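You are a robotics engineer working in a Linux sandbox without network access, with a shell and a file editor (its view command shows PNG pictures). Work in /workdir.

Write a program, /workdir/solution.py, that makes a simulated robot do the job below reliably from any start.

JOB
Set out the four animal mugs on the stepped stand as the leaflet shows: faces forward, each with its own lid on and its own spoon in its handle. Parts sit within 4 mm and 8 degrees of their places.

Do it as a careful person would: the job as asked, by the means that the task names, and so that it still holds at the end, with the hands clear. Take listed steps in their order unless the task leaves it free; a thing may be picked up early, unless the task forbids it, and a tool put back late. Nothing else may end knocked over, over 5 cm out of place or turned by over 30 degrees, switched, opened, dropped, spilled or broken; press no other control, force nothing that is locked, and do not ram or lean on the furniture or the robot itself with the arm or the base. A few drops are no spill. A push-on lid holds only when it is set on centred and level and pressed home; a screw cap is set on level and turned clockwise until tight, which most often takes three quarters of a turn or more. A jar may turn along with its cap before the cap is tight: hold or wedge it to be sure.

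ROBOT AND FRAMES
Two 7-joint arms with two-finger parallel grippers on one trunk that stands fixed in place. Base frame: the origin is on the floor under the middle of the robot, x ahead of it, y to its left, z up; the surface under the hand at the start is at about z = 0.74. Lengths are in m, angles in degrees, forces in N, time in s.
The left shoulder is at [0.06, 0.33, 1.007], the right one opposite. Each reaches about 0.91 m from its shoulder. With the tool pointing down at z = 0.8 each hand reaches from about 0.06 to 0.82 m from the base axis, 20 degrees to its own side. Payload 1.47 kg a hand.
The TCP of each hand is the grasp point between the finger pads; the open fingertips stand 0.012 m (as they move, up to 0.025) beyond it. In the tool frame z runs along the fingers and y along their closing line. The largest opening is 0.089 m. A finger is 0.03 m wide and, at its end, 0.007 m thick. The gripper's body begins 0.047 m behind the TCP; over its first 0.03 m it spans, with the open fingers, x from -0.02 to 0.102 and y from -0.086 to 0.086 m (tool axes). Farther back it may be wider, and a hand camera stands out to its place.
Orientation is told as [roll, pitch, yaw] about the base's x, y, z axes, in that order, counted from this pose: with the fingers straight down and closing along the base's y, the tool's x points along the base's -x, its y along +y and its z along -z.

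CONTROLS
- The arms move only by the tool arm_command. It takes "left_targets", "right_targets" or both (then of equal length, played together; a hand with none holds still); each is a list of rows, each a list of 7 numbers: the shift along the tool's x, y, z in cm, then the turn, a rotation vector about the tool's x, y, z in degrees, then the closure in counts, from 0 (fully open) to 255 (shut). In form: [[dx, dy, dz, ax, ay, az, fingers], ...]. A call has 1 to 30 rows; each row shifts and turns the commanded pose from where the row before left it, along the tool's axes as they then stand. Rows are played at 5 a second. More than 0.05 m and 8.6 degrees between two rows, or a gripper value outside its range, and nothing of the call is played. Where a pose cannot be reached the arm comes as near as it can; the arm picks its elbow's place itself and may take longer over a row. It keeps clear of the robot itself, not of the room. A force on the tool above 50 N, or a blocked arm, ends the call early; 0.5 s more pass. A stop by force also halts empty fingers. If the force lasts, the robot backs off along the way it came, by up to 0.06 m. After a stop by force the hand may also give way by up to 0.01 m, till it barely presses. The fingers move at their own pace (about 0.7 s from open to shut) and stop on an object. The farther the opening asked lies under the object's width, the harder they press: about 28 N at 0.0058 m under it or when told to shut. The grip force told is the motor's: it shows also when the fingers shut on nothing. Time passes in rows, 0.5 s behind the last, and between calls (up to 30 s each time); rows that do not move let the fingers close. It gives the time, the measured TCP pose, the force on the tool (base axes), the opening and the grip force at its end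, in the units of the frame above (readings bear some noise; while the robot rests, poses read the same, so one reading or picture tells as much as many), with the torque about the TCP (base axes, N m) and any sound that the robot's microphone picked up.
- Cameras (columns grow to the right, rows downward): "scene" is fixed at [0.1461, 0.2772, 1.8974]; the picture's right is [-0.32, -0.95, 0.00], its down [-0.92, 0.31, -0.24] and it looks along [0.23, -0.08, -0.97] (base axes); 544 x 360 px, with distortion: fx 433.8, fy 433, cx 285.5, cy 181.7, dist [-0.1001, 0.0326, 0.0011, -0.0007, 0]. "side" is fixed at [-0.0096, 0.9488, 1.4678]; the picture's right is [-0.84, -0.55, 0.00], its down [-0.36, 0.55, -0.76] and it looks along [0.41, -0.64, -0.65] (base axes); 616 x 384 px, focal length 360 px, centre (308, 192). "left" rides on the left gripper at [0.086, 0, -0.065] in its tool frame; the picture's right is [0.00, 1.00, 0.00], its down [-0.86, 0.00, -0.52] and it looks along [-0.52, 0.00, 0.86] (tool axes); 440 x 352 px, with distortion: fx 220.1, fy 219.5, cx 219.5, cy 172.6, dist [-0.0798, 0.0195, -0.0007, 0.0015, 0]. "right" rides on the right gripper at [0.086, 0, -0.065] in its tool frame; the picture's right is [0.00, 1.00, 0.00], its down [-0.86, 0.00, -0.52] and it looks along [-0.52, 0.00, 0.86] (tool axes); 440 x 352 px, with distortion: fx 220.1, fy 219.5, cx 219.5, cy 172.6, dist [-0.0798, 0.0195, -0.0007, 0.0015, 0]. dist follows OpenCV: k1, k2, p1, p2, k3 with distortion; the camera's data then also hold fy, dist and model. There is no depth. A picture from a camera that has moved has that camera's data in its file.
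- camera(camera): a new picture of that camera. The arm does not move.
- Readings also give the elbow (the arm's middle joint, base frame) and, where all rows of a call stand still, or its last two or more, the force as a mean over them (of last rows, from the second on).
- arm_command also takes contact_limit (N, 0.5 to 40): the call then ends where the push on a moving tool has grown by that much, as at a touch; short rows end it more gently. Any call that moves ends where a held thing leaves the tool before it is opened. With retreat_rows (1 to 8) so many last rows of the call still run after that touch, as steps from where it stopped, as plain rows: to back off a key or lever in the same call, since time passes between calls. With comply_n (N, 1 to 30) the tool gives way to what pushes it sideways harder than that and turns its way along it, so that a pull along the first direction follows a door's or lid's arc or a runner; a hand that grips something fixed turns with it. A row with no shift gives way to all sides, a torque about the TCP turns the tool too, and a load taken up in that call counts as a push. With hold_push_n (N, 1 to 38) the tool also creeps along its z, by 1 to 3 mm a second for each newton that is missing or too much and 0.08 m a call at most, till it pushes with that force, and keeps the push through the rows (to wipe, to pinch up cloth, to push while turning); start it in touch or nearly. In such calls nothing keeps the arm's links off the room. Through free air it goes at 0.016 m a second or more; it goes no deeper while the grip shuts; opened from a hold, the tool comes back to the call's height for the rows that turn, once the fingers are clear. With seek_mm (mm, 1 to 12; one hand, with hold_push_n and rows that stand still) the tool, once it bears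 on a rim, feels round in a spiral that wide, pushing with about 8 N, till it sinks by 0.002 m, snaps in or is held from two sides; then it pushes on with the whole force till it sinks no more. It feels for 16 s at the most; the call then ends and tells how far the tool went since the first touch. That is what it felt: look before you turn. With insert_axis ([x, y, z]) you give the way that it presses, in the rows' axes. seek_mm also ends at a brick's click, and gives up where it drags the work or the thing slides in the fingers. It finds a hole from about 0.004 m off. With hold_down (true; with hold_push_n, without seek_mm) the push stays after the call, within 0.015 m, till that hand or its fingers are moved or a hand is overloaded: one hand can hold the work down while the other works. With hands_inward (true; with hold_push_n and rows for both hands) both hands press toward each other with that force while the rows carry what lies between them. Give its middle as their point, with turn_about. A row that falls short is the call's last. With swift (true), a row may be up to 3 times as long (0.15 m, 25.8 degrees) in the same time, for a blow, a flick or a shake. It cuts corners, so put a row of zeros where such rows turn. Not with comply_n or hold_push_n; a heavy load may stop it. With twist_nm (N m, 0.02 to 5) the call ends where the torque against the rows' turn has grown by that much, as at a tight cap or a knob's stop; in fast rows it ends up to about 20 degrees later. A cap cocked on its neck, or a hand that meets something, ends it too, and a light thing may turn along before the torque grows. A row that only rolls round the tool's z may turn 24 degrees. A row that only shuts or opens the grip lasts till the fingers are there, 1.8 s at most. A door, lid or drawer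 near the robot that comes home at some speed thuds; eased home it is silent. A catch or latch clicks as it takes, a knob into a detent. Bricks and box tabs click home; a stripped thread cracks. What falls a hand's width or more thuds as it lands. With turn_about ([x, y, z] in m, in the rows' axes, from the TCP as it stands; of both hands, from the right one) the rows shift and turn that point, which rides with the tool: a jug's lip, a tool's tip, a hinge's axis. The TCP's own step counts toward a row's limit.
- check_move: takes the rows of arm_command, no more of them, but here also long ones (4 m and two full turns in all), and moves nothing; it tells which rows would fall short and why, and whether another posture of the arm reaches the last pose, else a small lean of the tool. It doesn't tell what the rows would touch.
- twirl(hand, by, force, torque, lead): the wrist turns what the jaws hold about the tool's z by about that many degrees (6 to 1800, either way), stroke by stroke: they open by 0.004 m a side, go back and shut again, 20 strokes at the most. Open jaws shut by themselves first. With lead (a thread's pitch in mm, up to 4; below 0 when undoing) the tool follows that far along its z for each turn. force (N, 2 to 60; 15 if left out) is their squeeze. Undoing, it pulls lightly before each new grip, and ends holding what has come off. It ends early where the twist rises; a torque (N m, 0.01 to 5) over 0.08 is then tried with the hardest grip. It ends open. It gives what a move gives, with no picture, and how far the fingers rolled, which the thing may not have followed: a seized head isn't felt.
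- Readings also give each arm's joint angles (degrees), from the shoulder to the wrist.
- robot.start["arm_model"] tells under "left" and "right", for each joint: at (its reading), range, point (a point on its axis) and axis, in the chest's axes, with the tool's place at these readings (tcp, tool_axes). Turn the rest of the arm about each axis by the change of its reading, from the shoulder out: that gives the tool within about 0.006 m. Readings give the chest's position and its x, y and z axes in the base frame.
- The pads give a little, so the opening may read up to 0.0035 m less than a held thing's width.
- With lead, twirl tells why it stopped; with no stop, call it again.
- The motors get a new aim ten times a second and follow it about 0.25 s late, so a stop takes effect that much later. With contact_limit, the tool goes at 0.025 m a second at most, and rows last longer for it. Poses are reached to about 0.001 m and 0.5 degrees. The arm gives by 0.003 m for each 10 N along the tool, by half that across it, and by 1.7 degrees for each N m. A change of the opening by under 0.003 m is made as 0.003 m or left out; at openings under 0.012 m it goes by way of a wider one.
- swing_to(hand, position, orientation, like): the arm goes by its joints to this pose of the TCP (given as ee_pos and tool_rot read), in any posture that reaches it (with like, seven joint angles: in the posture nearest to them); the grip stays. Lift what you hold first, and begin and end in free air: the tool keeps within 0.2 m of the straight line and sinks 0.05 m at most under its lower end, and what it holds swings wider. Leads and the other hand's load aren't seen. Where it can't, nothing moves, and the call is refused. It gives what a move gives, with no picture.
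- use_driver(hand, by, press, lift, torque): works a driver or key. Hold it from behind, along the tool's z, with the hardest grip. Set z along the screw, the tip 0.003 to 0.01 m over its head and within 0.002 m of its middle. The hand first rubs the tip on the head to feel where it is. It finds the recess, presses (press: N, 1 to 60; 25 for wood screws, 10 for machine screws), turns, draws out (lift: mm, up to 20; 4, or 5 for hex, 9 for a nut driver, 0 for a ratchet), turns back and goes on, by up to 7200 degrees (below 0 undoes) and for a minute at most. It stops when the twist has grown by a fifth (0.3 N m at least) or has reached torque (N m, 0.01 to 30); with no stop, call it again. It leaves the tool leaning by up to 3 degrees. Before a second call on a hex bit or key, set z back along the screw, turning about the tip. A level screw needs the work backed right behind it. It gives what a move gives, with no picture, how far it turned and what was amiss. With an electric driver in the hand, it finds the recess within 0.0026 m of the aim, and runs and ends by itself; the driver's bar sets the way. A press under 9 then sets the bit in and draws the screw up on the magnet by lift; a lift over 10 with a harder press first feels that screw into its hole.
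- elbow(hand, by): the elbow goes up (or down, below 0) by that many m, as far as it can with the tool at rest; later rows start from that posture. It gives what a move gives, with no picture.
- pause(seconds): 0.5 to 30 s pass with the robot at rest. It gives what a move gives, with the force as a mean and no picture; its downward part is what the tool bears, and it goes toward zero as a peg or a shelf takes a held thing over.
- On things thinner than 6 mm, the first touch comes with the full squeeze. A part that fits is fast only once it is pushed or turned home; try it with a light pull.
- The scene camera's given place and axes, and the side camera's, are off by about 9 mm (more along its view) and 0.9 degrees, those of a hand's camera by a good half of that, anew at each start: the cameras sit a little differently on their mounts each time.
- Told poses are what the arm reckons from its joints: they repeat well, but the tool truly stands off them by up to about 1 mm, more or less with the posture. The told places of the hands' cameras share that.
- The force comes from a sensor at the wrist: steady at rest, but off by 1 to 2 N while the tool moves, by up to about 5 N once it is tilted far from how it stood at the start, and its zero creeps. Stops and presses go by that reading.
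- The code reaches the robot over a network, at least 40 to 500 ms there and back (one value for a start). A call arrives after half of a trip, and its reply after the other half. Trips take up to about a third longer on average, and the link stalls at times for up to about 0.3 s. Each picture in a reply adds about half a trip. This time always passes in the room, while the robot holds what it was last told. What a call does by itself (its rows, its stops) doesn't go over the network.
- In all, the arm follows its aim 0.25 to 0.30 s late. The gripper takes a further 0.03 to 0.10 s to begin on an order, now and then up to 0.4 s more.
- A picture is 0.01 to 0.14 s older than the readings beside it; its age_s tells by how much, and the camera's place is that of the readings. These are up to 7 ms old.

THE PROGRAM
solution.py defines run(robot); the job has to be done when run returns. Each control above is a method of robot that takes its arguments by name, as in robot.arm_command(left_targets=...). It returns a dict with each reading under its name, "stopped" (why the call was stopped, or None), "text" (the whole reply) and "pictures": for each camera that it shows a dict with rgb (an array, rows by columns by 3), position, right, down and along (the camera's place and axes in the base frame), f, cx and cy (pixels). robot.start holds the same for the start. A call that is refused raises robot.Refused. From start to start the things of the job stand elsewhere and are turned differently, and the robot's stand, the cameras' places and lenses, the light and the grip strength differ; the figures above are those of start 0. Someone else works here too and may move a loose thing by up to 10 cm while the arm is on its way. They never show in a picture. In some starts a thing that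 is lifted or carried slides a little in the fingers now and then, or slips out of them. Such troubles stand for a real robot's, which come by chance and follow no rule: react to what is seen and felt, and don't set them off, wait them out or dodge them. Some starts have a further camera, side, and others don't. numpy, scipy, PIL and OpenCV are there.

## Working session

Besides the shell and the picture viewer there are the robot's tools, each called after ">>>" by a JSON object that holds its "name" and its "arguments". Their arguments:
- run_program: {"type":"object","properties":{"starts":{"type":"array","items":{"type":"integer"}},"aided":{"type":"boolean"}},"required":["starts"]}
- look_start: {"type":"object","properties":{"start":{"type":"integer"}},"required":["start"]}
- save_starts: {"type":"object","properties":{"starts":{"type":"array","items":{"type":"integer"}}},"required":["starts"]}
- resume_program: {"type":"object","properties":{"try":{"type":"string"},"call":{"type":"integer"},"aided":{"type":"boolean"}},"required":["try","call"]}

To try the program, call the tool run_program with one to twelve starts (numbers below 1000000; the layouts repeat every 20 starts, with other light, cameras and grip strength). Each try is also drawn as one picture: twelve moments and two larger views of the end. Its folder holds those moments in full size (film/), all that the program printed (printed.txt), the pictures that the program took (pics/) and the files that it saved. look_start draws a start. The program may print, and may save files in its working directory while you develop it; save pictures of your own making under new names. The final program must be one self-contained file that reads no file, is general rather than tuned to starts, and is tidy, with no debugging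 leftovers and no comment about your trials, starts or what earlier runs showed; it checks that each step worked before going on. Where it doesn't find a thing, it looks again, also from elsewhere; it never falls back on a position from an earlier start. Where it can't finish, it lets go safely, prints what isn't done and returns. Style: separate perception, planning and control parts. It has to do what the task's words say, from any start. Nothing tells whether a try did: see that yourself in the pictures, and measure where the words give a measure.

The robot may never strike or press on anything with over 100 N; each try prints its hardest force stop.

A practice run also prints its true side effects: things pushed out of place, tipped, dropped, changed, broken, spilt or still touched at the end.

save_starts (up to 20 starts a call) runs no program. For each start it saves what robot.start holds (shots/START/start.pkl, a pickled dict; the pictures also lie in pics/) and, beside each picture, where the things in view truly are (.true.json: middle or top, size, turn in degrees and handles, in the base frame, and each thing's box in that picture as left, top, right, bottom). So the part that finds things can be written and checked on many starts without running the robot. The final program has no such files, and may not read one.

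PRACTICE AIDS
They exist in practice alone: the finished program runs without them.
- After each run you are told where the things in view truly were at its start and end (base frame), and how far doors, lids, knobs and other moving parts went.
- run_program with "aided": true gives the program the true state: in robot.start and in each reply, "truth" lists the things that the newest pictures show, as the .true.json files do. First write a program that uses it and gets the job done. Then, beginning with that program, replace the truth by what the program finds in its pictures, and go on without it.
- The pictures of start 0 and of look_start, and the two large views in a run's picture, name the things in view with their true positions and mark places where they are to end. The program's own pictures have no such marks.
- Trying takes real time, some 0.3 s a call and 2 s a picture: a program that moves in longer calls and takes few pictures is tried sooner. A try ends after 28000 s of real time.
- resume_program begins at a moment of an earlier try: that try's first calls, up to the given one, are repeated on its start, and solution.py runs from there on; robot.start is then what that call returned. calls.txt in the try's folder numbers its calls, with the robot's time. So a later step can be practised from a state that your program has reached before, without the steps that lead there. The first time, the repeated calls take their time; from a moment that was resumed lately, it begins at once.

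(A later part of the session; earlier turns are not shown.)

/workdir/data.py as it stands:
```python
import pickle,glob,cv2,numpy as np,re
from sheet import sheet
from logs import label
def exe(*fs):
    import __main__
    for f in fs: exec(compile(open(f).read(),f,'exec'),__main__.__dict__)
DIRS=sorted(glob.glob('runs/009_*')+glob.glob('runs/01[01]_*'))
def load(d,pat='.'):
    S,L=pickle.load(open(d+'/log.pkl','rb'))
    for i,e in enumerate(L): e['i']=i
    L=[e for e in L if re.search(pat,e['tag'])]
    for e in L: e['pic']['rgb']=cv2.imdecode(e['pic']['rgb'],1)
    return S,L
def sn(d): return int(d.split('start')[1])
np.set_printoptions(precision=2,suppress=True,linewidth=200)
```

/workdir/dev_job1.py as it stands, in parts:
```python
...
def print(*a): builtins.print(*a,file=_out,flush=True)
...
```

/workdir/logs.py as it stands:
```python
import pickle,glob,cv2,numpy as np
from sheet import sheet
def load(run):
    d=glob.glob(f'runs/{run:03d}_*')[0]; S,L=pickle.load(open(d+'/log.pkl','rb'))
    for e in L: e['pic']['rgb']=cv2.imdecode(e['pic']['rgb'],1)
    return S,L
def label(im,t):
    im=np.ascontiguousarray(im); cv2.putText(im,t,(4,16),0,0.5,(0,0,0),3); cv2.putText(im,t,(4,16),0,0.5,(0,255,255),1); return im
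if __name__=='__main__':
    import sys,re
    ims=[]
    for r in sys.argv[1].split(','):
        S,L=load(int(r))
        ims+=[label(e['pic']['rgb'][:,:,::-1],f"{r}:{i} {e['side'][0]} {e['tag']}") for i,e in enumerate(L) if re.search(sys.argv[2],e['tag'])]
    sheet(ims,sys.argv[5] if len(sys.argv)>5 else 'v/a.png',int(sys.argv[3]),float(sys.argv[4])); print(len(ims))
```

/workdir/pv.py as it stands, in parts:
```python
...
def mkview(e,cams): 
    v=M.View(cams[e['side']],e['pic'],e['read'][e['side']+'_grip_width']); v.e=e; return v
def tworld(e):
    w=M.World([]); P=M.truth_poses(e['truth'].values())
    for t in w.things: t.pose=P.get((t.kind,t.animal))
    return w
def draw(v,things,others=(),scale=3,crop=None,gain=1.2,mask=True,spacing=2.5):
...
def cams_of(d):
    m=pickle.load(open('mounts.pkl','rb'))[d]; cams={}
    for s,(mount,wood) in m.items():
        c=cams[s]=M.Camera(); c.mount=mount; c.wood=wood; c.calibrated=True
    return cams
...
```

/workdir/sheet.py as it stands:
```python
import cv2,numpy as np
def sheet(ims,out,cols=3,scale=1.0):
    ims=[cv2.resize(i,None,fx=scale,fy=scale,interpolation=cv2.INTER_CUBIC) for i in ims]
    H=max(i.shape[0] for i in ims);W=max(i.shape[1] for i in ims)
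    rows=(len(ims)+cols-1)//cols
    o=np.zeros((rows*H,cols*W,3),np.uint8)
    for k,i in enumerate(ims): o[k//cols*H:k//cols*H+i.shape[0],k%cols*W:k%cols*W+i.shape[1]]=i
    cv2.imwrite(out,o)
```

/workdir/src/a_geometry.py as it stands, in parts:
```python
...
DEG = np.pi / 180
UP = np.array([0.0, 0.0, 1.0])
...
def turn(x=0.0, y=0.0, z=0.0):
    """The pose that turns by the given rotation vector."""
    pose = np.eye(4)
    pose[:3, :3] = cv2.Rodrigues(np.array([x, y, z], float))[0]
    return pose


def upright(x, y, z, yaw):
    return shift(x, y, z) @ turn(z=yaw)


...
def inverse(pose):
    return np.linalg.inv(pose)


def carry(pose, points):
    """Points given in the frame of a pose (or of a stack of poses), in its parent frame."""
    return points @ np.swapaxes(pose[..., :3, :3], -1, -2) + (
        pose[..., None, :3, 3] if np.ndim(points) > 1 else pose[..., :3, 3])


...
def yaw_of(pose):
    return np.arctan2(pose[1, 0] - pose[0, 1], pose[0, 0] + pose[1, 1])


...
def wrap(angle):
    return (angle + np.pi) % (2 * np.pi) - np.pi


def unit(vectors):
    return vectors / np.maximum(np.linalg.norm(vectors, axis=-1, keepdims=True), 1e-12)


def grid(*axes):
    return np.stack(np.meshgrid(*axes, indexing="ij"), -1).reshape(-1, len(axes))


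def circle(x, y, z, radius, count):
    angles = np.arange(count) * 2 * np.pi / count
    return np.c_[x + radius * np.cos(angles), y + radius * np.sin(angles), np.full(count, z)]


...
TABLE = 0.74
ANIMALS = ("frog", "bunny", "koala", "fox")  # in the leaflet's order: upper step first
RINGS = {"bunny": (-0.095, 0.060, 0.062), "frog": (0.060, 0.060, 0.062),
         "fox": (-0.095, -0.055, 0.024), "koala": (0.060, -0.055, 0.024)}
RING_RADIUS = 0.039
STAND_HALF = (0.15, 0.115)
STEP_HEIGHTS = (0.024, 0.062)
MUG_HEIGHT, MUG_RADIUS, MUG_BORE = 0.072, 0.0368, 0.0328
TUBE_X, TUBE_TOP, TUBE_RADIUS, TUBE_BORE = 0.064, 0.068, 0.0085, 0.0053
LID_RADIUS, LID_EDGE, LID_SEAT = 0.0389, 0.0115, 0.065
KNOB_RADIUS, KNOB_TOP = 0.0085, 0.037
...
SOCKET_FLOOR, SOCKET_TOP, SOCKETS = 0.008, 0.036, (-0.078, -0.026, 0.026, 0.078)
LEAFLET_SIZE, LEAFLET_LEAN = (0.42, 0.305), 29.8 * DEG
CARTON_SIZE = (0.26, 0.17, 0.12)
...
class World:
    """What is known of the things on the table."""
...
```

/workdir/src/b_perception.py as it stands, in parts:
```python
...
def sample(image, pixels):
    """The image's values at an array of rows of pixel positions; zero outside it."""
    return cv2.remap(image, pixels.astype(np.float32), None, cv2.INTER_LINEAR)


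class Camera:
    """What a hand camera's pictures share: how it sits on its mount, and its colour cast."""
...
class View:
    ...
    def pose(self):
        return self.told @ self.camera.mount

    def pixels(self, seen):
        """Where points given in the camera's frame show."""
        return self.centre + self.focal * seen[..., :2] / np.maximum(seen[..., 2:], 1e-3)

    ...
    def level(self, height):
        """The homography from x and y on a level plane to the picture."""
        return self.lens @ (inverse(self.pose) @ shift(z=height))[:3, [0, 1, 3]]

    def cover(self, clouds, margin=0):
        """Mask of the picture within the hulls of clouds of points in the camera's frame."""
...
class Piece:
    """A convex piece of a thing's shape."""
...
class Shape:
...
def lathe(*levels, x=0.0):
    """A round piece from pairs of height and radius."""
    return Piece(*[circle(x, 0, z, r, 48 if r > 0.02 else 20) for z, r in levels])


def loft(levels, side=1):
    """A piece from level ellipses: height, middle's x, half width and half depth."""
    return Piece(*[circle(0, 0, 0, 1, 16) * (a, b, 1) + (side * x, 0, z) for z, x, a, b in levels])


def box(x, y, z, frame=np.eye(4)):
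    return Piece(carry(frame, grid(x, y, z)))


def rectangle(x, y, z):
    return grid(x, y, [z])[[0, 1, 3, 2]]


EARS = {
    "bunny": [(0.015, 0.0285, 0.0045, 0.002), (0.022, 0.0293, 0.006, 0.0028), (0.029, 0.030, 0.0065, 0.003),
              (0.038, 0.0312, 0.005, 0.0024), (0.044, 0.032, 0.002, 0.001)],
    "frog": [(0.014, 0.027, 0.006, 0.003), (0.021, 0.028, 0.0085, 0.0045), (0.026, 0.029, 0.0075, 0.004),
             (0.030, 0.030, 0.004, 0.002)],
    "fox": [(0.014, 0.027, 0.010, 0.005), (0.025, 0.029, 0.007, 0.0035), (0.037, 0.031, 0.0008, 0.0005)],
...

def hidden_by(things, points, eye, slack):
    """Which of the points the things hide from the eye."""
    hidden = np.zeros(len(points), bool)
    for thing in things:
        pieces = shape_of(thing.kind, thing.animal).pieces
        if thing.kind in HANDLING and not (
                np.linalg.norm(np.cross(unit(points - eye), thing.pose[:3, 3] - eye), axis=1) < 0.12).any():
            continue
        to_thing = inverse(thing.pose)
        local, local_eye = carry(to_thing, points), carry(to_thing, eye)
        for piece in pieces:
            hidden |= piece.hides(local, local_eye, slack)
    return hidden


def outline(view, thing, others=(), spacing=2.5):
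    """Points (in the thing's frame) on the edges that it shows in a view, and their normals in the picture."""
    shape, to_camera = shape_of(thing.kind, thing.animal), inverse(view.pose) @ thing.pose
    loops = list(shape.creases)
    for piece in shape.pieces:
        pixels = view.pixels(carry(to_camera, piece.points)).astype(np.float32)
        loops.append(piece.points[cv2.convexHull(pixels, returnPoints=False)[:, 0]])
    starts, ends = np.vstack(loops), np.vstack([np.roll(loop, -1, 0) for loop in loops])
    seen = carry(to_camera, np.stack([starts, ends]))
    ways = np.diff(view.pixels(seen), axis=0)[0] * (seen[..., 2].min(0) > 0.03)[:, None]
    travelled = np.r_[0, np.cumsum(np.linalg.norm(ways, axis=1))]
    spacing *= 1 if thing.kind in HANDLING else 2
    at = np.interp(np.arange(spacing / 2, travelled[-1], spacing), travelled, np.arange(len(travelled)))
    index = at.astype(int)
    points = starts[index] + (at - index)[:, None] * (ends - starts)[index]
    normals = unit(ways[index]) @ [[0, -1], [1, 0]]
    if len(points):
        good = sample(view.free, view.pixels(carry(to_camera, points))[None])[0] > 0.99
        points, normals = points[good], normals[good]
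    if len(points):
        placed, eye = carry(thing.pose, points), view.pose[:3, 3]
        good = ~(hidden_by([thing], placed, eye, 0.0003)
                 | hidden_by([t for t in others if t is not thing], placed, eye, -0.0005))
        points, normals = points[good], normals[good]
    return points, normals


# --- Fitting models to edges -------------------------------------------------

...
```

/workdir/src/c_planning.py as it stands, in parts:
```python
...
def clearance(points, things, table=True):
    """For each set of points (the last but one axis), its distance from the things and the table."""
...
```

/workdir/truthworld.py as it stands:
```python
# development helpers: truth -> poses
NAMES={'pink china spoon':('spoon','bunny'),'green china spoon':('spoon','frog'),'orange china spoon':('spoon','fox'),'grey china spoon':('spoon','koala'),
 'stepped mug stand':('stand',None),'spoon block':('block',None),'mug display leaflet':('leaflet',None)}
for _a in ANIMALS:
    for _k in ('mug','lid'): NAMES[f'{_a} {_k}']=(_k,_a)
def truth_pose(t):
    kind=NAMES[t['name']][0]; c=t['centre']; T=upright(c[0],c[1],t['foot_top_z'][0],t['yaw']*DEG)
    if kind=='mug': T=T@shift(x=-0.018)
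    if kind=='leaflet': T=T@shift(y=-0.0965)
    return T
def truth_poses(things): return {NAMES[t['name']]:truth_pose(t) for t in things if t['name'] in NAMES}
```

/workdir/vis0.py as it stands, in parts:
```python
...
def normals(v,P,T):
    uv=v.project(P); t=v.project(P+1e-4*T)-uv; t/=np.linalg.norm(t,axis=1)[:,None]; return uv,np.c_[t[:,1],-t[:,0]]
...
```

```bash
cd /workdir && python - <<'E'
p='/workdir/src/a_geometry.py'; s=open(p).read()
s=s.replace("RING_RADIUS = 0.039\n","RING_RADII = (0.036, 0.0425)\n").replace("STEP_HEIGHTS = (0.024, 0.062)","STEP_HEIGHTS = (0.0225, 0.0606)")
s=s.replace("MUG_HEIGHT, MUG_RADIUS, MUG_BORE = 0.072, 0.0368, 0.0328","MUG_HEIGHT, MUG_RADIUS, MUG_BORE = 0.072, 0.037, 0.033")
s=s.replace("0.064, 0.068, 0.0085, 0.0053","0.064, 0.068, 0.0085, 0.0042").replace("0.0389, 0.0115, 0.065","0.039, 0.0107, 0.065")
s=s.replace("STAND_HALF = (0.15, 0.115)","STAND_HALF = (0.1498, 0.1148)")
open(p,'w').write(s)
p='/workdir/src/b_perception.py'; s=open(p).read()
a=s.index("EARS = {"); b=s.index("def hidden_by")
s=s[:a]+'''EARS = {  # in millimetres
    "bunny": [(14, 27.7, 5.1, 2.3), (22.3, 29.1, 6.2, 3.5), (28.2, 29.7, 6.8, 3.7), (37.5, 31.2, 4, 2.2),
              (43.6, 32.4, 2, 1.1)],
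    "frog": [(12.8, 27.9, 6.9, 3.1), (19.6, 28.2, 9.3, 5), (24.8, 28.6, 6.6, 3.6), (28.8, 29.5, 3.6, 2)],
    "fox": [(12.8, 27, 11.1, 5.3), (24.6, 28.6, 7.4, 3.6), (35.1, 31.3, 1, 0.4)],
    "koala": [(13.2, 28.3, 8.1, 4), (21.5, 28.8, 11.2, 6.1), (28.7, 29, 8.7, 4.2), (33.9, 30.2, 4.8, 2.7)],
}
SPOON_BOWL = [(72, 0, 3.3, 2), (81, 0, 9, 3.8), (90, 0, 11.7, 3.8), (101, 0, 9.3, 3), (109.3, 0, 3.2, 1)]


@functools.lru_cache(maxsize=None)
def shape_of(kind, animal):
    if kind == "mug":
        return Shape([lathe((0, 0.032), (0.010, 0.036), (0.03, 0.0378), (MUG_HEIGHT, MUG_RADIUS)),
                      lathe((0.0105, TUBE_RADIUS), (TUBE_TOP, TUBE_RADIUS), x=TUBE_X)],
                     [circle(0, 0, MUG_HEIGHT, MUG_RADIUS, 48), circle(0, 0, MUG_HEIGHT, MUG_BORE, 48),
                      circle(TUBE_X, 0, TUBE_TOP, TUBE_RADIUS, 20), circle(TUBE_X, 0, 0.0658, TUBE_BORE, 20)])
    if kind == "lid":
        return Shape([lathe((LID_EDGE - 0.0005, LID_RADIUS), (LID_EDGE, LID_RADIUS), (0.018, 0.012)),
                      lathe((0.016, 0.008), (0.0337, 0.0088), (KNOB_TOP - 0.001, 0.004)),
                      loft(EARS[animal], 1), loft(EARS[animal], -1)])
    if kind == "spoon":
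        return Shape([lathe((0, 0.0032), (0.075, 0.0033)), loft(SPOON_BOWL)])
    if kind == "stand":
        (x, y), (low, high) = STAND_HALF, STEP_HEIGHTS
        return Shape([box((-x, x), (-y, 0.01), (0, low)), box((-x, x), (0, y), (0, high))],
                     [rectangle((-x, x), (-y, y), low), rectangle((-x, x), (0, y), high)]
                     + [circle(u, v, z + 0.0003, r, 48) for u, v, z in RINGS.values() for r in RING_RADII])
    if kind == "block":
        return Shape([box((-0.1045, 0.1045), (-0.0275, 0.0275), (0, SOCKET_FLOOR))]
                     + [lathe((0.007, 0.012), (SOCKET_TOP, 0.012), x=x) for x in SOCKETS],
                     [circle(x, 0, SOCKET_TOP, r, 20) for x in SOCKETS for r in (0.005, 0.012)])
    if kind == "leaflet":
        width, height = LEAFLET_SIZE
        return Shape([box((-width / 2, width / 2), (0, 0.002), (0, height), turn(x=-LEAFLET_LEAN))])
    if kind == "carton":
        width, depth, height = CARTON_SIZE
        return Shape([box((-width / 2, width / 2), (0, depth), (0, height))])
    return Shape([])


'''+s[b:]
s=s.replace('''    """A piece from level ellipses: height, middle's x, half width and half depth."""
    return Piece(*[circle(0, 0, 0, 1, 16) * (a, b, 1) + (side * x, 0, z) for z, x, a, b in levels])''','''    """A piece from level ellipses, in millimetres: height, middle's x, half width and half depth."""
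    return Piece(*[(circle(0, 0, 0, 1, 16) * (a, b, 1) + (side * x, 0, z)) / 1000 for z, x, a, b in levels])''')
s=s.replace("EARS = {  # in millimetres","EARS = {")
a=s.index("    normals = unit(ways[index])"); b=s.index("# --- Fitting")
s=s[:a]+'''    normals = unit(ways[index]) @ [[0, -1], [1, 0]]
    good = np.zeros(len(points), bool)
    if len(points):
        good = sample(view.free, view.pixels(carry(to_camera, points))[None])[0] > 0.99
    if good.any():
        creased = index[good, None] < sum(map(len, shape.creases))
        placed, eye = carry(thing.pose, points[good] + 0.0025 * UP * creased), view.pose[:3, 3]
        good[good] = ~(hidden_by([thing], placed, eye, 0.0003)
                       | hidden_by([t for t in others if t is not thing], placed, eye, -0.0005))
    return points[good], normals[good]


'''+s[b:]
s+='''

# --- Finding things by their tints -------------------------------------------

def disc(x, y, z, radius):
    return np.vstack([circle(x, y, z, radius * share, count) for share, count in ((0.35, 5), (0.7, 10), (1, 15))])


def strip(x, y, z):
    """Points on a level patch over the given spans."""
    return grid(*(np.linspace(low, high, 1 + int((high - low) / 0.008)) for low, high in (x, y)), [z])


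def template_of(kind, animal):
    """What a thing looks like: level groups of points, each with a tint and its weight for or against."""
    if kind == "mug":
        return [(animal, 0.5, circle(0, 0, MUG_HEIGHT, 0.035, 32)), (animal, 0.3, circle(0, 0, 0.04, 0.037, 32)),
                (animal, 0.4, circle(TUBE_X, 0, TUBE_TOP, 0.006, 8)), ("pale", 0.4, disc(0, 0, MUG_HEIGHT, 0.024)),
                (animal, -0.4, disc(0, 0, MUG_HEIGHT, 0.024)), (animal, -0.6, circle(0, 0, 0.06, 0.058, 32)[3:-2])]
    if kind == "lid":
        return [(animal, 1.0, disc(0, 0, 0.013, 0.033)), (animal, -1.0, circle(0, 0, LID_EDGE, 0.048, 32))]
    if kind == "spoon":
        return ([(animal, 0.2, np.array([[0, 0, z]])) for z in (0.045, 0.06, 0.075, 0.087, 0.1)]
                + [(animal, -0.4, circle(0, 0, z, 0.022, 12)) for z in (0.06, 0.087)])
    if kind == "stand":
        (x, y), (low, high) = STAND_HALF, STEP_HEIGHTS
        around = strip((-x - 0.02, x + 0.02), (-y - 0.02, y + 0.02), 0.04)
        return ([(animal, 0.3, circle(*RINGS[animal], 0.039, 32)) for animal in ANIMALS if animal != "koala"]
                + [("pale", 0.5, strip((-x, x), (0, y), high)), ("pale", 0.5, strip((-x, x), (-y, 0), low)),
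                   ("pale", -1.0, around[(np.abs(around[:, :2]) > (x + 0.008, y + 0.008)).any(1)])])
    if kind == "leaflet":
        half, slope = LEAFLET_SIZE[0] / 2, np.tan(LEAFLET_LEAN)
        return ([("pale", 0.25, strip((-half, half), (slope * z,) * 2, z)) for z in (0.006, 0.04, 0.1, 0.16)]
                + [("pale", -0.8, strip((-half, half), (-0.025, -0.008), 0))]
                + [("pale", -0.4, strip(span, (0, 0.02), 0.015))
                   for span in ((-half - 0.03, -half - 0.008), (half + 0.008, half + 0.03))])
    label = 0.1  # the carton's label
    return ([("pale", 0.34, strip((-label, label), (0, 0), z)) for z in (0.02, 0.04, 0.06)]
            + [("pale", -0.7, strip((-label, label), (0.01, 0.05), CARTON_SIZE[2])),
               ("pale", -0.5, strip((-label, label), (-0.03, -0.01), 0))]
            + [("pale", -0.3, strip((x, x + 0.016), (0, 0), 0.04)) for x in (-0.13, 0.114)])


class Chart:
    """A plan of part of the table, on which the views' tints are laid level by level."""
    CELL = 0.004

    def __init__(self, views, low, high, masked=()):
        self.views, self.low = views, np.array(low)
        self.size = tuple(int(n) for n in (np.array(high) - low) / self.CELL)
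        self.spots = self.low + self.CELL * np.indices(self.size).T
        self.weights = [view.free * ~view.cover([carry(inverse(view.pose) @ thing.pose, piece.points) for thing in masked
                                                 for piece in shape_of(thing.kind, thing.animal).pieces], 2)
                        for view in views]
        self.layers = {}

    def layer(self, tint, height):
        if (tint, height) not in self.layers:
            cells = np.array([[self.CELL, 0, self.low[0]], [0, self.CELL, self.low[1]], [0, 0, 1]])
            total = 0
            for view, weight in zip(self.views, self.weights):
                homography = view.level(height) @ cells
                ahead = np.indices(self.size).T @ homography[2, :2] + homography[2, 2] > 0.03
                total += ahead[..., None] * cv2.warpPerspective(np.dstack([view.tints[tint] * weight, weight]), homography,
                                                                self.size, flags=cv2.INTER_LINEAR | cv2.WARP_INVERSE_MAP)
            self.layers[tint, height] = total[..., 0] / np.maximum(total[..., 1], 1)
        return self.layers[tint, height]

    def gather(self, layer, points, yaw):
        """For each spot, the layer's mean over the points as they lie around that spot."""
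        cells = np.round(carry(turn(z=yaw), points)[:, :2] / self.CELL).astype(int)
        half = np.abs(cells).max()
        kernel = np.zeros((2 * half + 1,) * 2, np.float32)
        np.add.at(kernel, (half + cells[:, 1], half + cells[:, 0]), 1 / len(cells))
        return cv2.filter2D(layer, -1, kernel, borderType=cv2.BORDER_CONSTANT)

    def scores(self, template, yaws, level=TABLE):
        """How well a template matches, for each yaw and spot."""
        return np.array([sum(weight * self.gather(self.layer(tint, level + points[0, 2]), points, yaw)
                             for tint, weight, points in template) for yaw in yaws])

    def peaks(self, scores, yaws, count, level=TABLE, allowed=None):
        """The best few poses, well apart from each other, with their scores."""
        best, found = scores.max(0), []
        if allowed is not None:
            best[~allowed] = -np.inf
        for _ in range(count):
            row, column = np.unravel_index(best.argmax(), best.shape)
            if best[row, column] > 0:
                spot = self.spots[row, column]
                found.append((best[row, column], upright(*spot, level, yaws[scores[:, row, column].argmax()])))
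                best[np.linalg.norm(self.spots - spot, axis=2) < 0.03] = -np.inf
        return found
'''
open(p,'w').write(s)
E
cat > t_det.py <<'E'
from pv import *
ims=[]
for d in DIRS:
    S,L=load(d,'survey'); cams={s:Camera() for s in('left','right')}
    V=[mkview(e,cams) for e in L]; tw=tworld(L[-1]); w=World([]); t0=time.time()
    lo,hi=(0.1,-0.5),(1.1,1.0)
    def rep(t,pk):
        T=[x for x in tw.things if (x.kind,x.animal)==(t.kind,t.animal)][0].pose
        if not pk: return f'{t} none'
        t.pose=pk[0][1]; s=f"{(t.animal or '')[:2]}{t.kind[:3]} {pk[0][0]:.2f}/{pk[1][0] if len(pk)>1 else 0:.2f}"
        if T is None: return s+f" at{t.pose[:2,3]}{np.degrees(yaw_of(t.pose)):.0f}"
        return s+f" {1000*np.linalg.norm((T-t.pose)[:2,3]):.0f}mm"+(f" {np.degrees(wrap(yaw_of(T)-yaw_of(t.pose))):.0f}" if t.kind not in('lid','spoon') else '')
    c=Chart(V,lo,hi); Y=np.arange(0,360,4)*DEG
    out=[rep(w.stand,c.peaks(c.scores(template_of('stand',None),Y),Y,2))]
    c=Chart(V,lo,hi,[w.stand]); Y=np.arange(-130,-49,2)*DEG
    out.append(rep(w.leaflet,c.peaks(c.scores(template_of('leaflet',None),Y),Y,2)))
    c=Chart(V,lo,hi,[w.stand,w.leaflet])
    out.append(rep(w.carton,c.peaks(c.scores(template_of('carton',None),Y),Y,2)))
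    c=Chart(V,lo,hi)
    room=clearance(np.c_[c.spots.reshape(-1,2),np.full(c.spots[...,0].size,TABLE+0.01)][:,None],[w.stand,w.leaflet,w.carton],False).reshape(c.spots.shape[:2])
    for p in w.parts:
        Y=np.arange(0,360,10)*DEG if p.kind=='mug' else [0]
        out.append(rep(p,c.peaks(c.scores(template_of(p.kind,p.animal),Y,TABLE+0.008*(p.kind=='spoon')),Y,2,allowed=room>0.02)))
    print(sn(d),f'{time.time()-t0:.1f}s',' | '.join(out),flush=True)
    ims.append(draw(V[5],[w.carton,w.leaflet],[],1))
sheet(ims,'v/a.png',5,0.85)
E
python t_det.py
```

```text
0 13.2s sta 1.02/0.68 2mm -1 | lea 0.76/0.73 759mm 6 | car 0.85/0.74 at[0.68 0.65]-92 | frmug 0.98/0.78 4mm -6 | bumug 1.13/0.78 3mm 2 | komug 0.97/0.95 807mm 162 | fomug 0.87/0.71 5mm -3 | frlid 0.80/0.42 4mm | bulid 0.87/0.39 1mm | kolid 0.88/0.43 6mm | folid 0.64/0.30 5mm | frspo 0.73/0.72 465mm | buspo 0.79/0.74 418mm | kospo 0.86/0.72 425mm | fospo 0.64/0.53 1mm
10 13.5s sta 0.98/0.62 6mm 0 | lea 0.76/0.72 1001mm -2 | car 0.92/0.84 at[0.88 0.65]-94 | frmug 0.95/0.90 6mm -5 | bumug 1.00/0.90 2mm 0 | komug 0.96/0.96 398mm -79 | fomug 0.75/0.71 549mm -110 | frlid 0.84/0.60 2mm | bulid 0.80/0.48 4mm | kolid 0.94/0.48 5mm | folid 0.67/0.42 5mm | frspo 0.56/0.55 171mm | buspo 0.60/0.52 283mm | kospo 0.81/0.80 626mm | fospo 0.58/0.57 863mm
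12 13.2s sta 1.04/0.67 3mm 1 | lea 0.79/0.76 768mm 5 | car 0.93/0.73 at[0.68 0.65]-92 | frmug 0.97/0.81 8mm -7 | bumug 1.04/0.76 3mm -4 | komug 1.04/0.96 952mm -162 | fomug 0.68/0.67 201mm 133 | frlid 0.85/0.36 4mm | bulid 0.85/0.39 1mm | kolid 0.94/0.50 2mm | folid 0.60/0.31 5mm | frspo 0.72/0.65 486mm | buspo 0.79/0.66 444mm | kospo 0.86/0.71 427mm | fospo 0.54/0.52 497mm
15 13.7s sta 0.86/0.67 2mm 1 | lea 0.76/0.74 3mm 0 | car 0.90/0.69 at[0.68 0.59]-92 | frmug 0.96/0.54 3mm 0 | bumug 1.10/0.62 4mm -4 | komug 0.96/0.92 187mm -141 | fomug 0.67/0.53 1mm -5 | frlid 0.79/0.39 1mm | bulid 0.72/0.31 1mm | kolid 0.79/0.50 4mm | folid 0.64/0.25 2mm | frspo 0.52/0.42 9mm | buspo 0.50/0.44 552mm | kospo 0.85/0.77 395mm | fospo 0.52/0.37 7mm
5 11.3s sta 1.09/0.67 2mm -2 | lea 0.85/0.79 6mm -1 | car 0.95/0.64 at[0.77 0.74]-92 | frmug 1.11/0.73 5mm 1 | bumug 1.10/0.69 4mm 4 | komug 0.95/0.94 1172mm 134 | fomug 0.75/0.56 7mm 5 | frlid 0.91/0.46 3mm | bulid 0.87/0.35 4mm | kolid 0.87/0.43 6mm | folid 0.65/0.25 4mm | frspo 0.68/0.56 4mm | buspo 0.69/0.38 3mm | kospo 0.86/0.74 537mm | fospo 0.56/0.41 4mm
101 10.5s sta 0.94/0.68 2mm 0 | lea 0.72/0.70 5mm 0 | car 0.91/0.73 at[0.67 0.64]-94 | frmug 0.96/0.64 5mm -1 | bumug 1.05/0.70 2mm 1 | komug 0.95/0.95 822mm 36 | fomug 0.64/0.57 7mm -1 | frlid 0.73/0.40 1mm | bulid 0.69/0.41 5mm | kolid 0.81/0.66 3mm | folid 0.61/0.35 2mm | frspo 0.56/0.49 752mm | buspo 0.65/0.50 0mm | kospo 0.84/0.74 437mm | fospo 0.54/0.36 1mm
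102 10.3s sta 0.98/0.67 5mm 0 | lea 0.77/0.68 5mm 0 | car 0.90/0.71 at[0.67 0.64]-92 | frmug 0.87/0.77 8mm 4 | bumug 1.02/0.87 6mm 3 | komug 0.93/0.91 1224mm -42 | fomug 0.79/0.45 3mm 0 | frlid 0.80/0.50 4mm | bulid 0.82/0.32 4mm | kolid 0.80/0.59 1mm | folid 0.60/0.32 6mm | frspo 0.65/0.44 1mm | buspo 0.63/0.61 2mm | kospo 0.86/0.74 463mm | fospo 0.47/0.38 1mm
103 11.0s sta 1.03/0.66 4mm 2 | lea 0.84/0.70 2mm 0 | car 0.95/0.69 at[0.68 0.6 ]-92 | frmug 1.11/0.78 2mm -3 | bumug 1.28/0.85 2mm -4 | komug 0.95/0.94 849mm -146 | fomug 0.69/0.45 5mm -1 | frlid 0.84/0.45 6mm | bulid 0.88/0.44 1mm | kolid 0.87/0.48 8mm | folid 0.74/0.37 5mm | frspo 0.59/0.48 4mm | buspo 0.77/0.57 4mm | kospo 0.85/0.75 388mm | fospo 0.61/0.35 2mm
104 10.9s sta 0.92/0.66 4mm 0 | lea 0.77/0.68 4mm -2 | car 0.89/0.79 at[0.68 0.7 ]-92 | frmug 0.94/0.76 6mm 13 | bumug 0.88/0.83 4mm 1 | komug 0.96/0.95 884mm 135 | fomug 0.61/0.44 6mm -3 | frlid 0.66/0.39 4mm | bulid 0.35/0.31 729mm | kolid 0.84/0.62 3mm | folid 0.24/0.23 658mm | frspo 0.63/0.44 10mm | buspo 0.40/0.37 8mm | kospo 0.86/0.73 445mm | fospo 0.41/0.30 7mm
106 10.7s sta 0.79/0.63 7mm 1 | lea 0.68/0.66 832mm -7 | car 0.90/0.63 at[0.78 0.7 ]-92 | frmug 1.07/0.73 13mm 2 | bumug 1.00/0.79 8mm 0 | komug 0.95/0.94 724mm 114 | fomug 0.73/0.67 11mm 5 | frlid 0.66/0.39 4mm | bulid 0.70/0.34 5mm | kolid 0.73/0.54 1mm | folid 0.53/0.24 3mm | frspo 0.57/0.53 390mm | buspo 0.56/0.49 229mm | kospo 0.64/0.62 645mm | fospo 0.39/0.37 261mm
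107 11.0s sta 0.93/0.64 5mm -2 | lea 0.72/0.69 7mm 0 | car 0.83/0.75 at[0.72 0.69]-92 | frmug 1.02/0.75 10mm 3 | bumug 0.98/0.89 7mm 1 | komug 0.96/0.94 1095mm 49 | fomug 0.82/0.50 3mm 7 | frlid 0.80/0.32 2mm | bulid 0.80/0.42 2mm | kolid 0.85/0.54 4mm | folid 0.62/0.29 1mm | frspo 0.69/0.46 779mm | buspo 0.50/0.50 472mm | kospo 0.86/0.73 488mm | fospo 0.44/0.35 2mm
108 10.6s sta 0.90/0.64 1mm 0 | lea 0.70/0.69 10mm 2 | car 0.97/0.82 at[0.72 0.69]-92 | frmug 0.98/0.81 4mm -3 | bumug 1.07/0.84 1mm 2 | komug 0.95/0.95 1237mm 158 | fomug 0.67/0.50 3mm 5 | frlid 0.63/0.42 4mm | bulid 0.67/0.39 6mm | kolid 0.80/0.54 4mm | folid 0.55/0.28 11mm | frspo 0.49/0.46 761mm | buspo 0.48/0.47 394mm | kospo 0.72/0.69 495mm | fospo 0.41/0.37 407mm
109 10.8s sta 0.82/0.69 7mm -2 | lea 0.69/0.67 830mm -7 | car 0.84/0.74 at[0.68 0.74]-92 | frmug 0.90/0.82 6mm -24 | bumug 1.00/0.78 11mm 3 | komug 0.95/0.92 647mm 41 | fomug 0.67/0.66 201mm -106 | frlid 0.78/0.33 2mm | bulid 0.77/0.38 0mm | kolid 0.83/0.52 3mm | folid 0.37/0.19 630mm | frspo 0.64/0.61 397mm | buspo 0.68/0.68 348mm | kospo 0.75/0.71 518mm | fospo 0.47/0.40 389mm
111 10.5s sta 0.97/0.62 3mm 2 | lea 0.76/0.68 2mm 0 | car 0.93/0.75 at[0.67 0.6 ]-92 | frmug 1.04/0.85 4mm -6 | bumug 1.24/0.62 2mm -2 | komug 0.96/0.95 827mm -49 | fomug 0.83/0.53 4mm -1 | frlid 0.89/0.43 4mm | bulid 0.88/0.34 4mm | kolid 0.94/0.54 2mm | folid 0.69/0.36 6mm | frspo 0.45/0.41 313mm | buspo 0.55/0.43 572mm | kospo 0.86/0.72 418mm | fospo 0.42/0.42 7mm
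113 10.6s sta 0.97/0.60 6mm 1 | lea 0.73/0.69 3mm -2 | car 0.92/0.73 at[0.72 0.59]-90 | frmug 0.93/0.81 10mm -4 | bumug 1.02/0.86 6mm -3 | komug 1.03/0.93 1217mm -58 | fomug 0.70/0.55 3mm -2 | frlid 0.81/0.42 3mm | bulid 0.79/0.37 4mm | kolid 0.83/0.51 4mm | folid 0.66/0.36 5mm | frspo 0.58/0.46 3mm | buspo 0.60/0.50 4mm | kospo 0.86/0.73 489mm | fospo 0.68/0.39 1mm
116 10.7s sta 1.11/0.70 1mm 0 | lea 0.82/0.69 2mm -2 | car 0.96/0.88 at[0.72 0.7 ]-92 | frmug 1.06/0.78 2mm 1 | bumug 1.09/0.86 3mm -5 | komug 0.94/0.94 1025mm 41 | fomug 0.70/0.58 5mm -8 | frlid 0.91/0.46 2mm | bulid 0.89/0.47 4mm | kolid 0.94/0.48 3mm | folid 0.67/0.34 2mm | frspo 0.78/0.54 1mm | buspo 0.80/0.50 1mm | kospo 0.87/0.72 616mm | fospo 0.67/0.33 0mm
118 11.1s sta 0.93/0.68 2mm 1 | lea 0.75/0.67 3mm -1 | car 0.96/0.70 at[0.68 0.65]-92 | frmug 1.15/0.81 2mm -5 | bumug 1.13/0.88 3mm 1 | komug 0.96/0.96 666mm -129 | fomug 0.81/0.52 6mm 4 | frlid 0.64/0.38 5mm | bulid 0.73/0.42 1mm | kolid 0.77/0.65 7mm | folid 0.65/0.37 5mm | frspo 0.48/0.47 764mm | buspo 0.72/0.43 2mm | kospo 0.87/0.74 382mm | fospo 0.56/0.34 3mm
```

```bash
cd /workdir && cat > t_tint.py <<'E'
from pv import *
ims=[]
for s,idx in [a.split(':') for a in sys.argv[1:]]:
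    d=[d for d in DIRS if sn(d)==int(s)][0]; S,L=load(d); cams=cams_of(d)
    for i in map(int,idx.split(',')):
        v=mkview(L[i],cams); T=v.tints
        col=sum(T[k][...,None]*np.array(c) for k,c in(('frog',(0,255,0)),('fox',(0,120,255)),('bunny',(255,0,255)),('pale',(100,100,100)),('koala',(155,60,0))))
        ims+=[label(v.rgb.astype(np.uint8)[:,:,::-1],f'{s}:{i}'),col.clip(0,255).astype(np.uint8)]
sheet(ims,'v/a.png',4,1)
E
python t_tint.py 104:0,2,3,10 109:2,5 106:2,5
```

```text
(no output)
```

View /workdir/v/a.png

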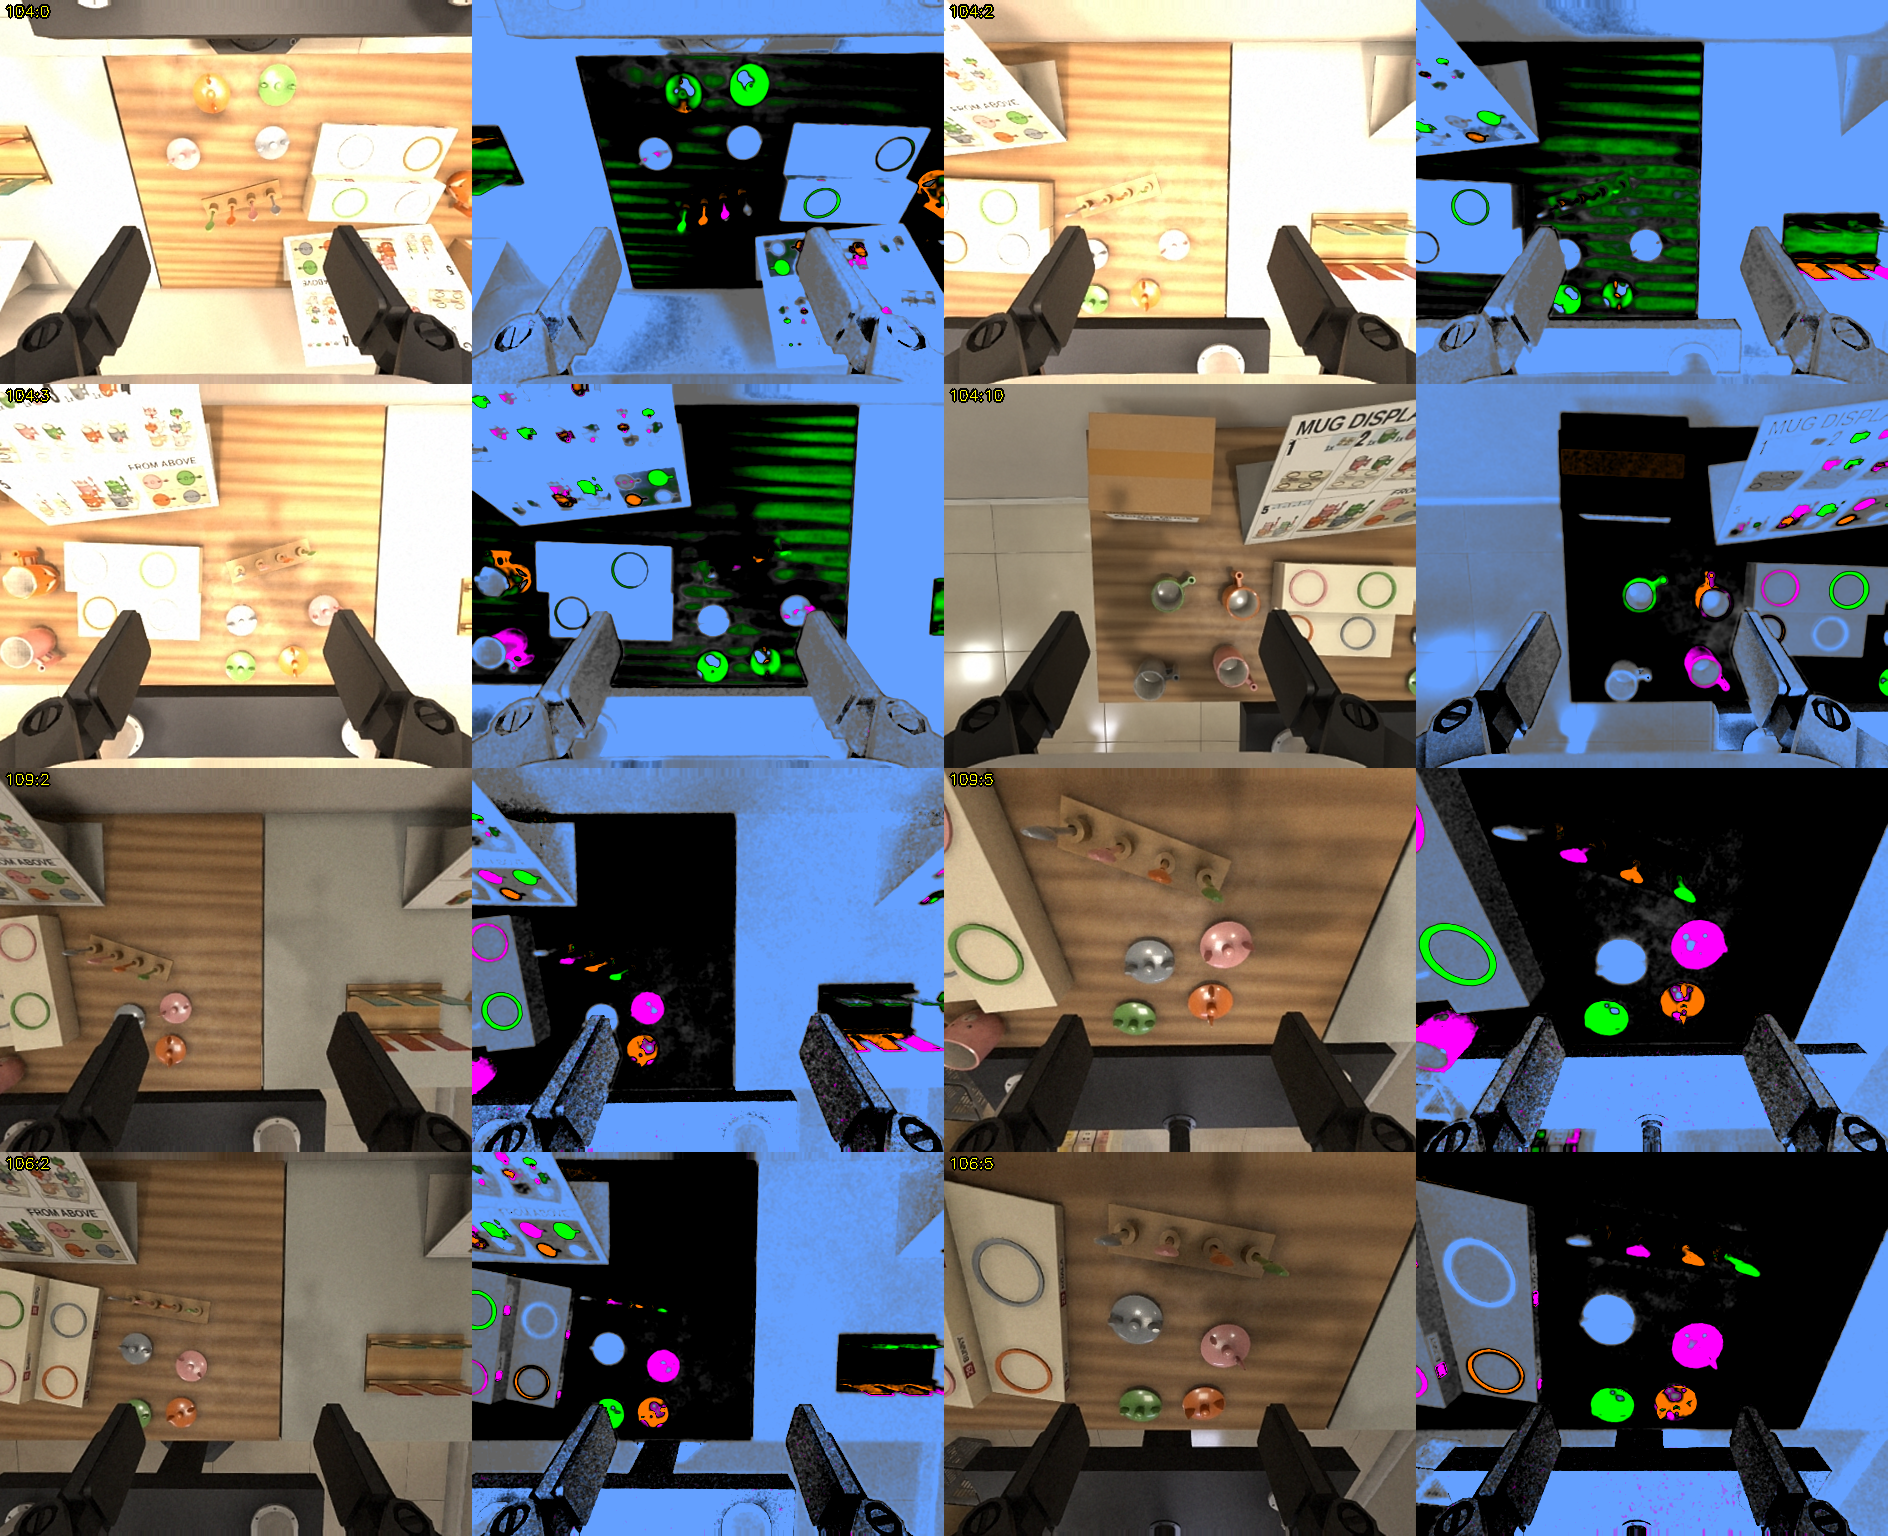

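```bash
cd /workdir && python - <<'E'
from data import *
for d in DIRS:
    S,L=load(d); o=[]
    for s in('left','right'):
        a=np.array([(np.median(e['pic']['rgb'][:200,:,0]),(e['pic']['rgb'][:200,:,0]>250).mean()) for e in L if e['side']==s])
        st=S['pictures'][s]['rgb']
        o.append(f"{s} start {np.median(st[:200,:,0]):.0f} n{len(a)} R {np.percentile(a[:,0],[0,50,100])} clip {np.percentile(a[:,1],[50,100])}")
    print(sn(d),*o)
for f in sorted(glob.glob('shots/*/start.pkl')):
    S=pickle.load(open(f,'rb')); print(f.split('/')[1],{k:(int(np.median(p['rgb'][:200,:,0])),round(float((p['rgb'][:200,:,0]>250).mean()),2)) for k,p in S['pictures'].items() if k in('left','right')},end='; ')
S,L=load('runs/011_start104')
sheet([S['pictures'][k]['rgb'][:,:,::-1] for k in S['pictures']]+[label(e['pic']['rgb'][:,:,::-1],f"{e['i']} {e['tag']}") for e in L if e['side']=='right'][4:20],'v/a.png',5,0.6)
E
```

```text
0 left start 142 n97 R [ 43. 128. 193.] clip [0.   0.13] right start 138 n17 R [ 83. 120. 145.] clip [0. 0.]
10 left start 160 n61 R [102. 143. 178.] clip [0.   0.17] right start 189 n30 R [125. 165. 179.] clip [0.   0.11]
12 left start 139 n84 R [ 34.  130.5 165. ] clip [0.   0.03] right start 150 n8 R [123. 145. 155.] clip [0.   0.01]
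15 left start 122 n68 R [ 93.  121.5 144. ] clip [0.   0.01] right start 125 n22 R [ 90.  110.5 131. ] clip [0. 0.]
5 left start 139 n83 R [101. 129. 164.] clip [0.   0.03] right start 136 n8 R [120.  132.5 148. ] clip [0.   0.01]
101 left start 122 n70 R [ 43. 117. 143.] clip [0. 0.] right start 144 n22 R [110.  135.5 159. ] clip [0.   0.01]
102 left start 153 n69 R [ 50. 120. 155.] clip [0.   0.04] right start 130 n23 R [102. 118. 135.] clip [0. 0.]
103 left start 129 n85 R [ 76. 120. 149.] clip [0. 0.] right start 143 n8 R [123. 132. 154.] clip [0. 0.]
104 left start 134 n76 R [ 47. 129. 165.] clip [0.   0.01] right start 255 n16 R [212. 254. 255.] clip [0.67 0.93]
106 left start 119 n77 R [ 90. 113. 140.] clip [0.   0.01] right start 118 n15 R [ 99. 114. 130.] clip [0. 0.]
107 left start 156 n76 R [ 99.  143.5 182. ] clip [0.   0.19] right start 139 n16 R [111. 120. 144.] clip [0. 0.]
108 left start 113 n78 R [ 79. 102. 130.] clip [0.   0.01] right start 133 n15 R [ 98. 114. 129.] clip [0. 0.]
109 left start 123 n87 R [ 50. 112. 136.] clip [0.   0.01] right start 137 n8 R [ 90. 131. 139.] clip [0. 0.]
111 left start 129 n69 R [ 45. 114. 154.] clip [0. 0.] right start 146 n23 R [ 98. 132. 149.] clip [0.   0.01]
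113 left start 141 n66 R [ 88. 128. 158.] clip [0.   0.01] right start 133 n29 R [116. 133. 153.] clip [0.   0.02]
116 left start 129 n84 R [ 83. 119. 161.] clip [0.   0.02] right start 130 n8 R [122. 141. 163.] clip [0.   0.04]
118 left start 137 n69 R [ 90. 132. 178.] clip [0.   0.15] right start 139 n23 R [108. 136. 153.] clip [0.   0.16]
0 {'right': (138, 0.0), 'left': (142, 0.0)}; 1 {'right': (148, 0.0), 'left': (134, 0.0)}; 10 {'right': (189, 0.06), 'left': (160, 0.01)}; 1005 {'right': (139, 0.0), 'left': (128, 0.0)}; 1010 {'right': (129, 0.0), 'left': (132, 0.0)}; 11 {'right': (200, 0.14), 'left': (185, 0.19)}; 12 {'right': (150, 0.0), 'left': (139, 0.0)}; 123456 {'right': (162, 0.05), 'left': (130, 0.0)}; 13 {'right': (136, 0.0), 'left': (142, 0.0)}; 14 {'right': (191, 0.02), 'left': (155, 0.0)}; 15 {'right': (125, 0.0), 'left': (122, 0.0)}; 16 {'right': (132, 0.0), 'left': (168, 0.12)}; 17 {'right': (146, 0.0), 'left': (122, 0.0)}; 18 {'right': (149, 0.0), 'left': (148, 0.0)}; 19 {'right': (167, 0.1), 'left': (164, 0.18)}; 2 {'right': (154, 0.0), 'left': (150, 0.0)}; 20 {'right': (146, 0.0), 'left': (120, 0.0)}; 21 {'right': (128, 0.0), 'left': (116, 0.0)}; 25 {'right': (152, 0.0), 'left': (138, 0.01)}; 3 {'right': (139, 0.0), 'left': (102, 0.0)}; 30 {'right': (190, 0.06), 'left': (155, 0.0)}; 4 {'right': (123, 0.0), 'left': (110, 0.0)}; 5 {'right': (136, 0.0), 'left': (139, 0.0)}; 50 {'right': (137, 0.0), 'left': (132, 0.0)}; 6 {'right': (139, 0.0), 'left': (114, 0.0)}; 7 {'right': (127, 0.0), 'left': (150, 0.01)}; 70 {'right': (135, 0.0), 'left': (136, 0.0)}; 8 {'right': (137, 0.0), 'left': (128, 0.0)}; 9 {'right': (135, 0.0), 'left': (125, 0.0)}; 999999 {'right': (144, 0.0), 'left': (135, 0.0)}; 
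```

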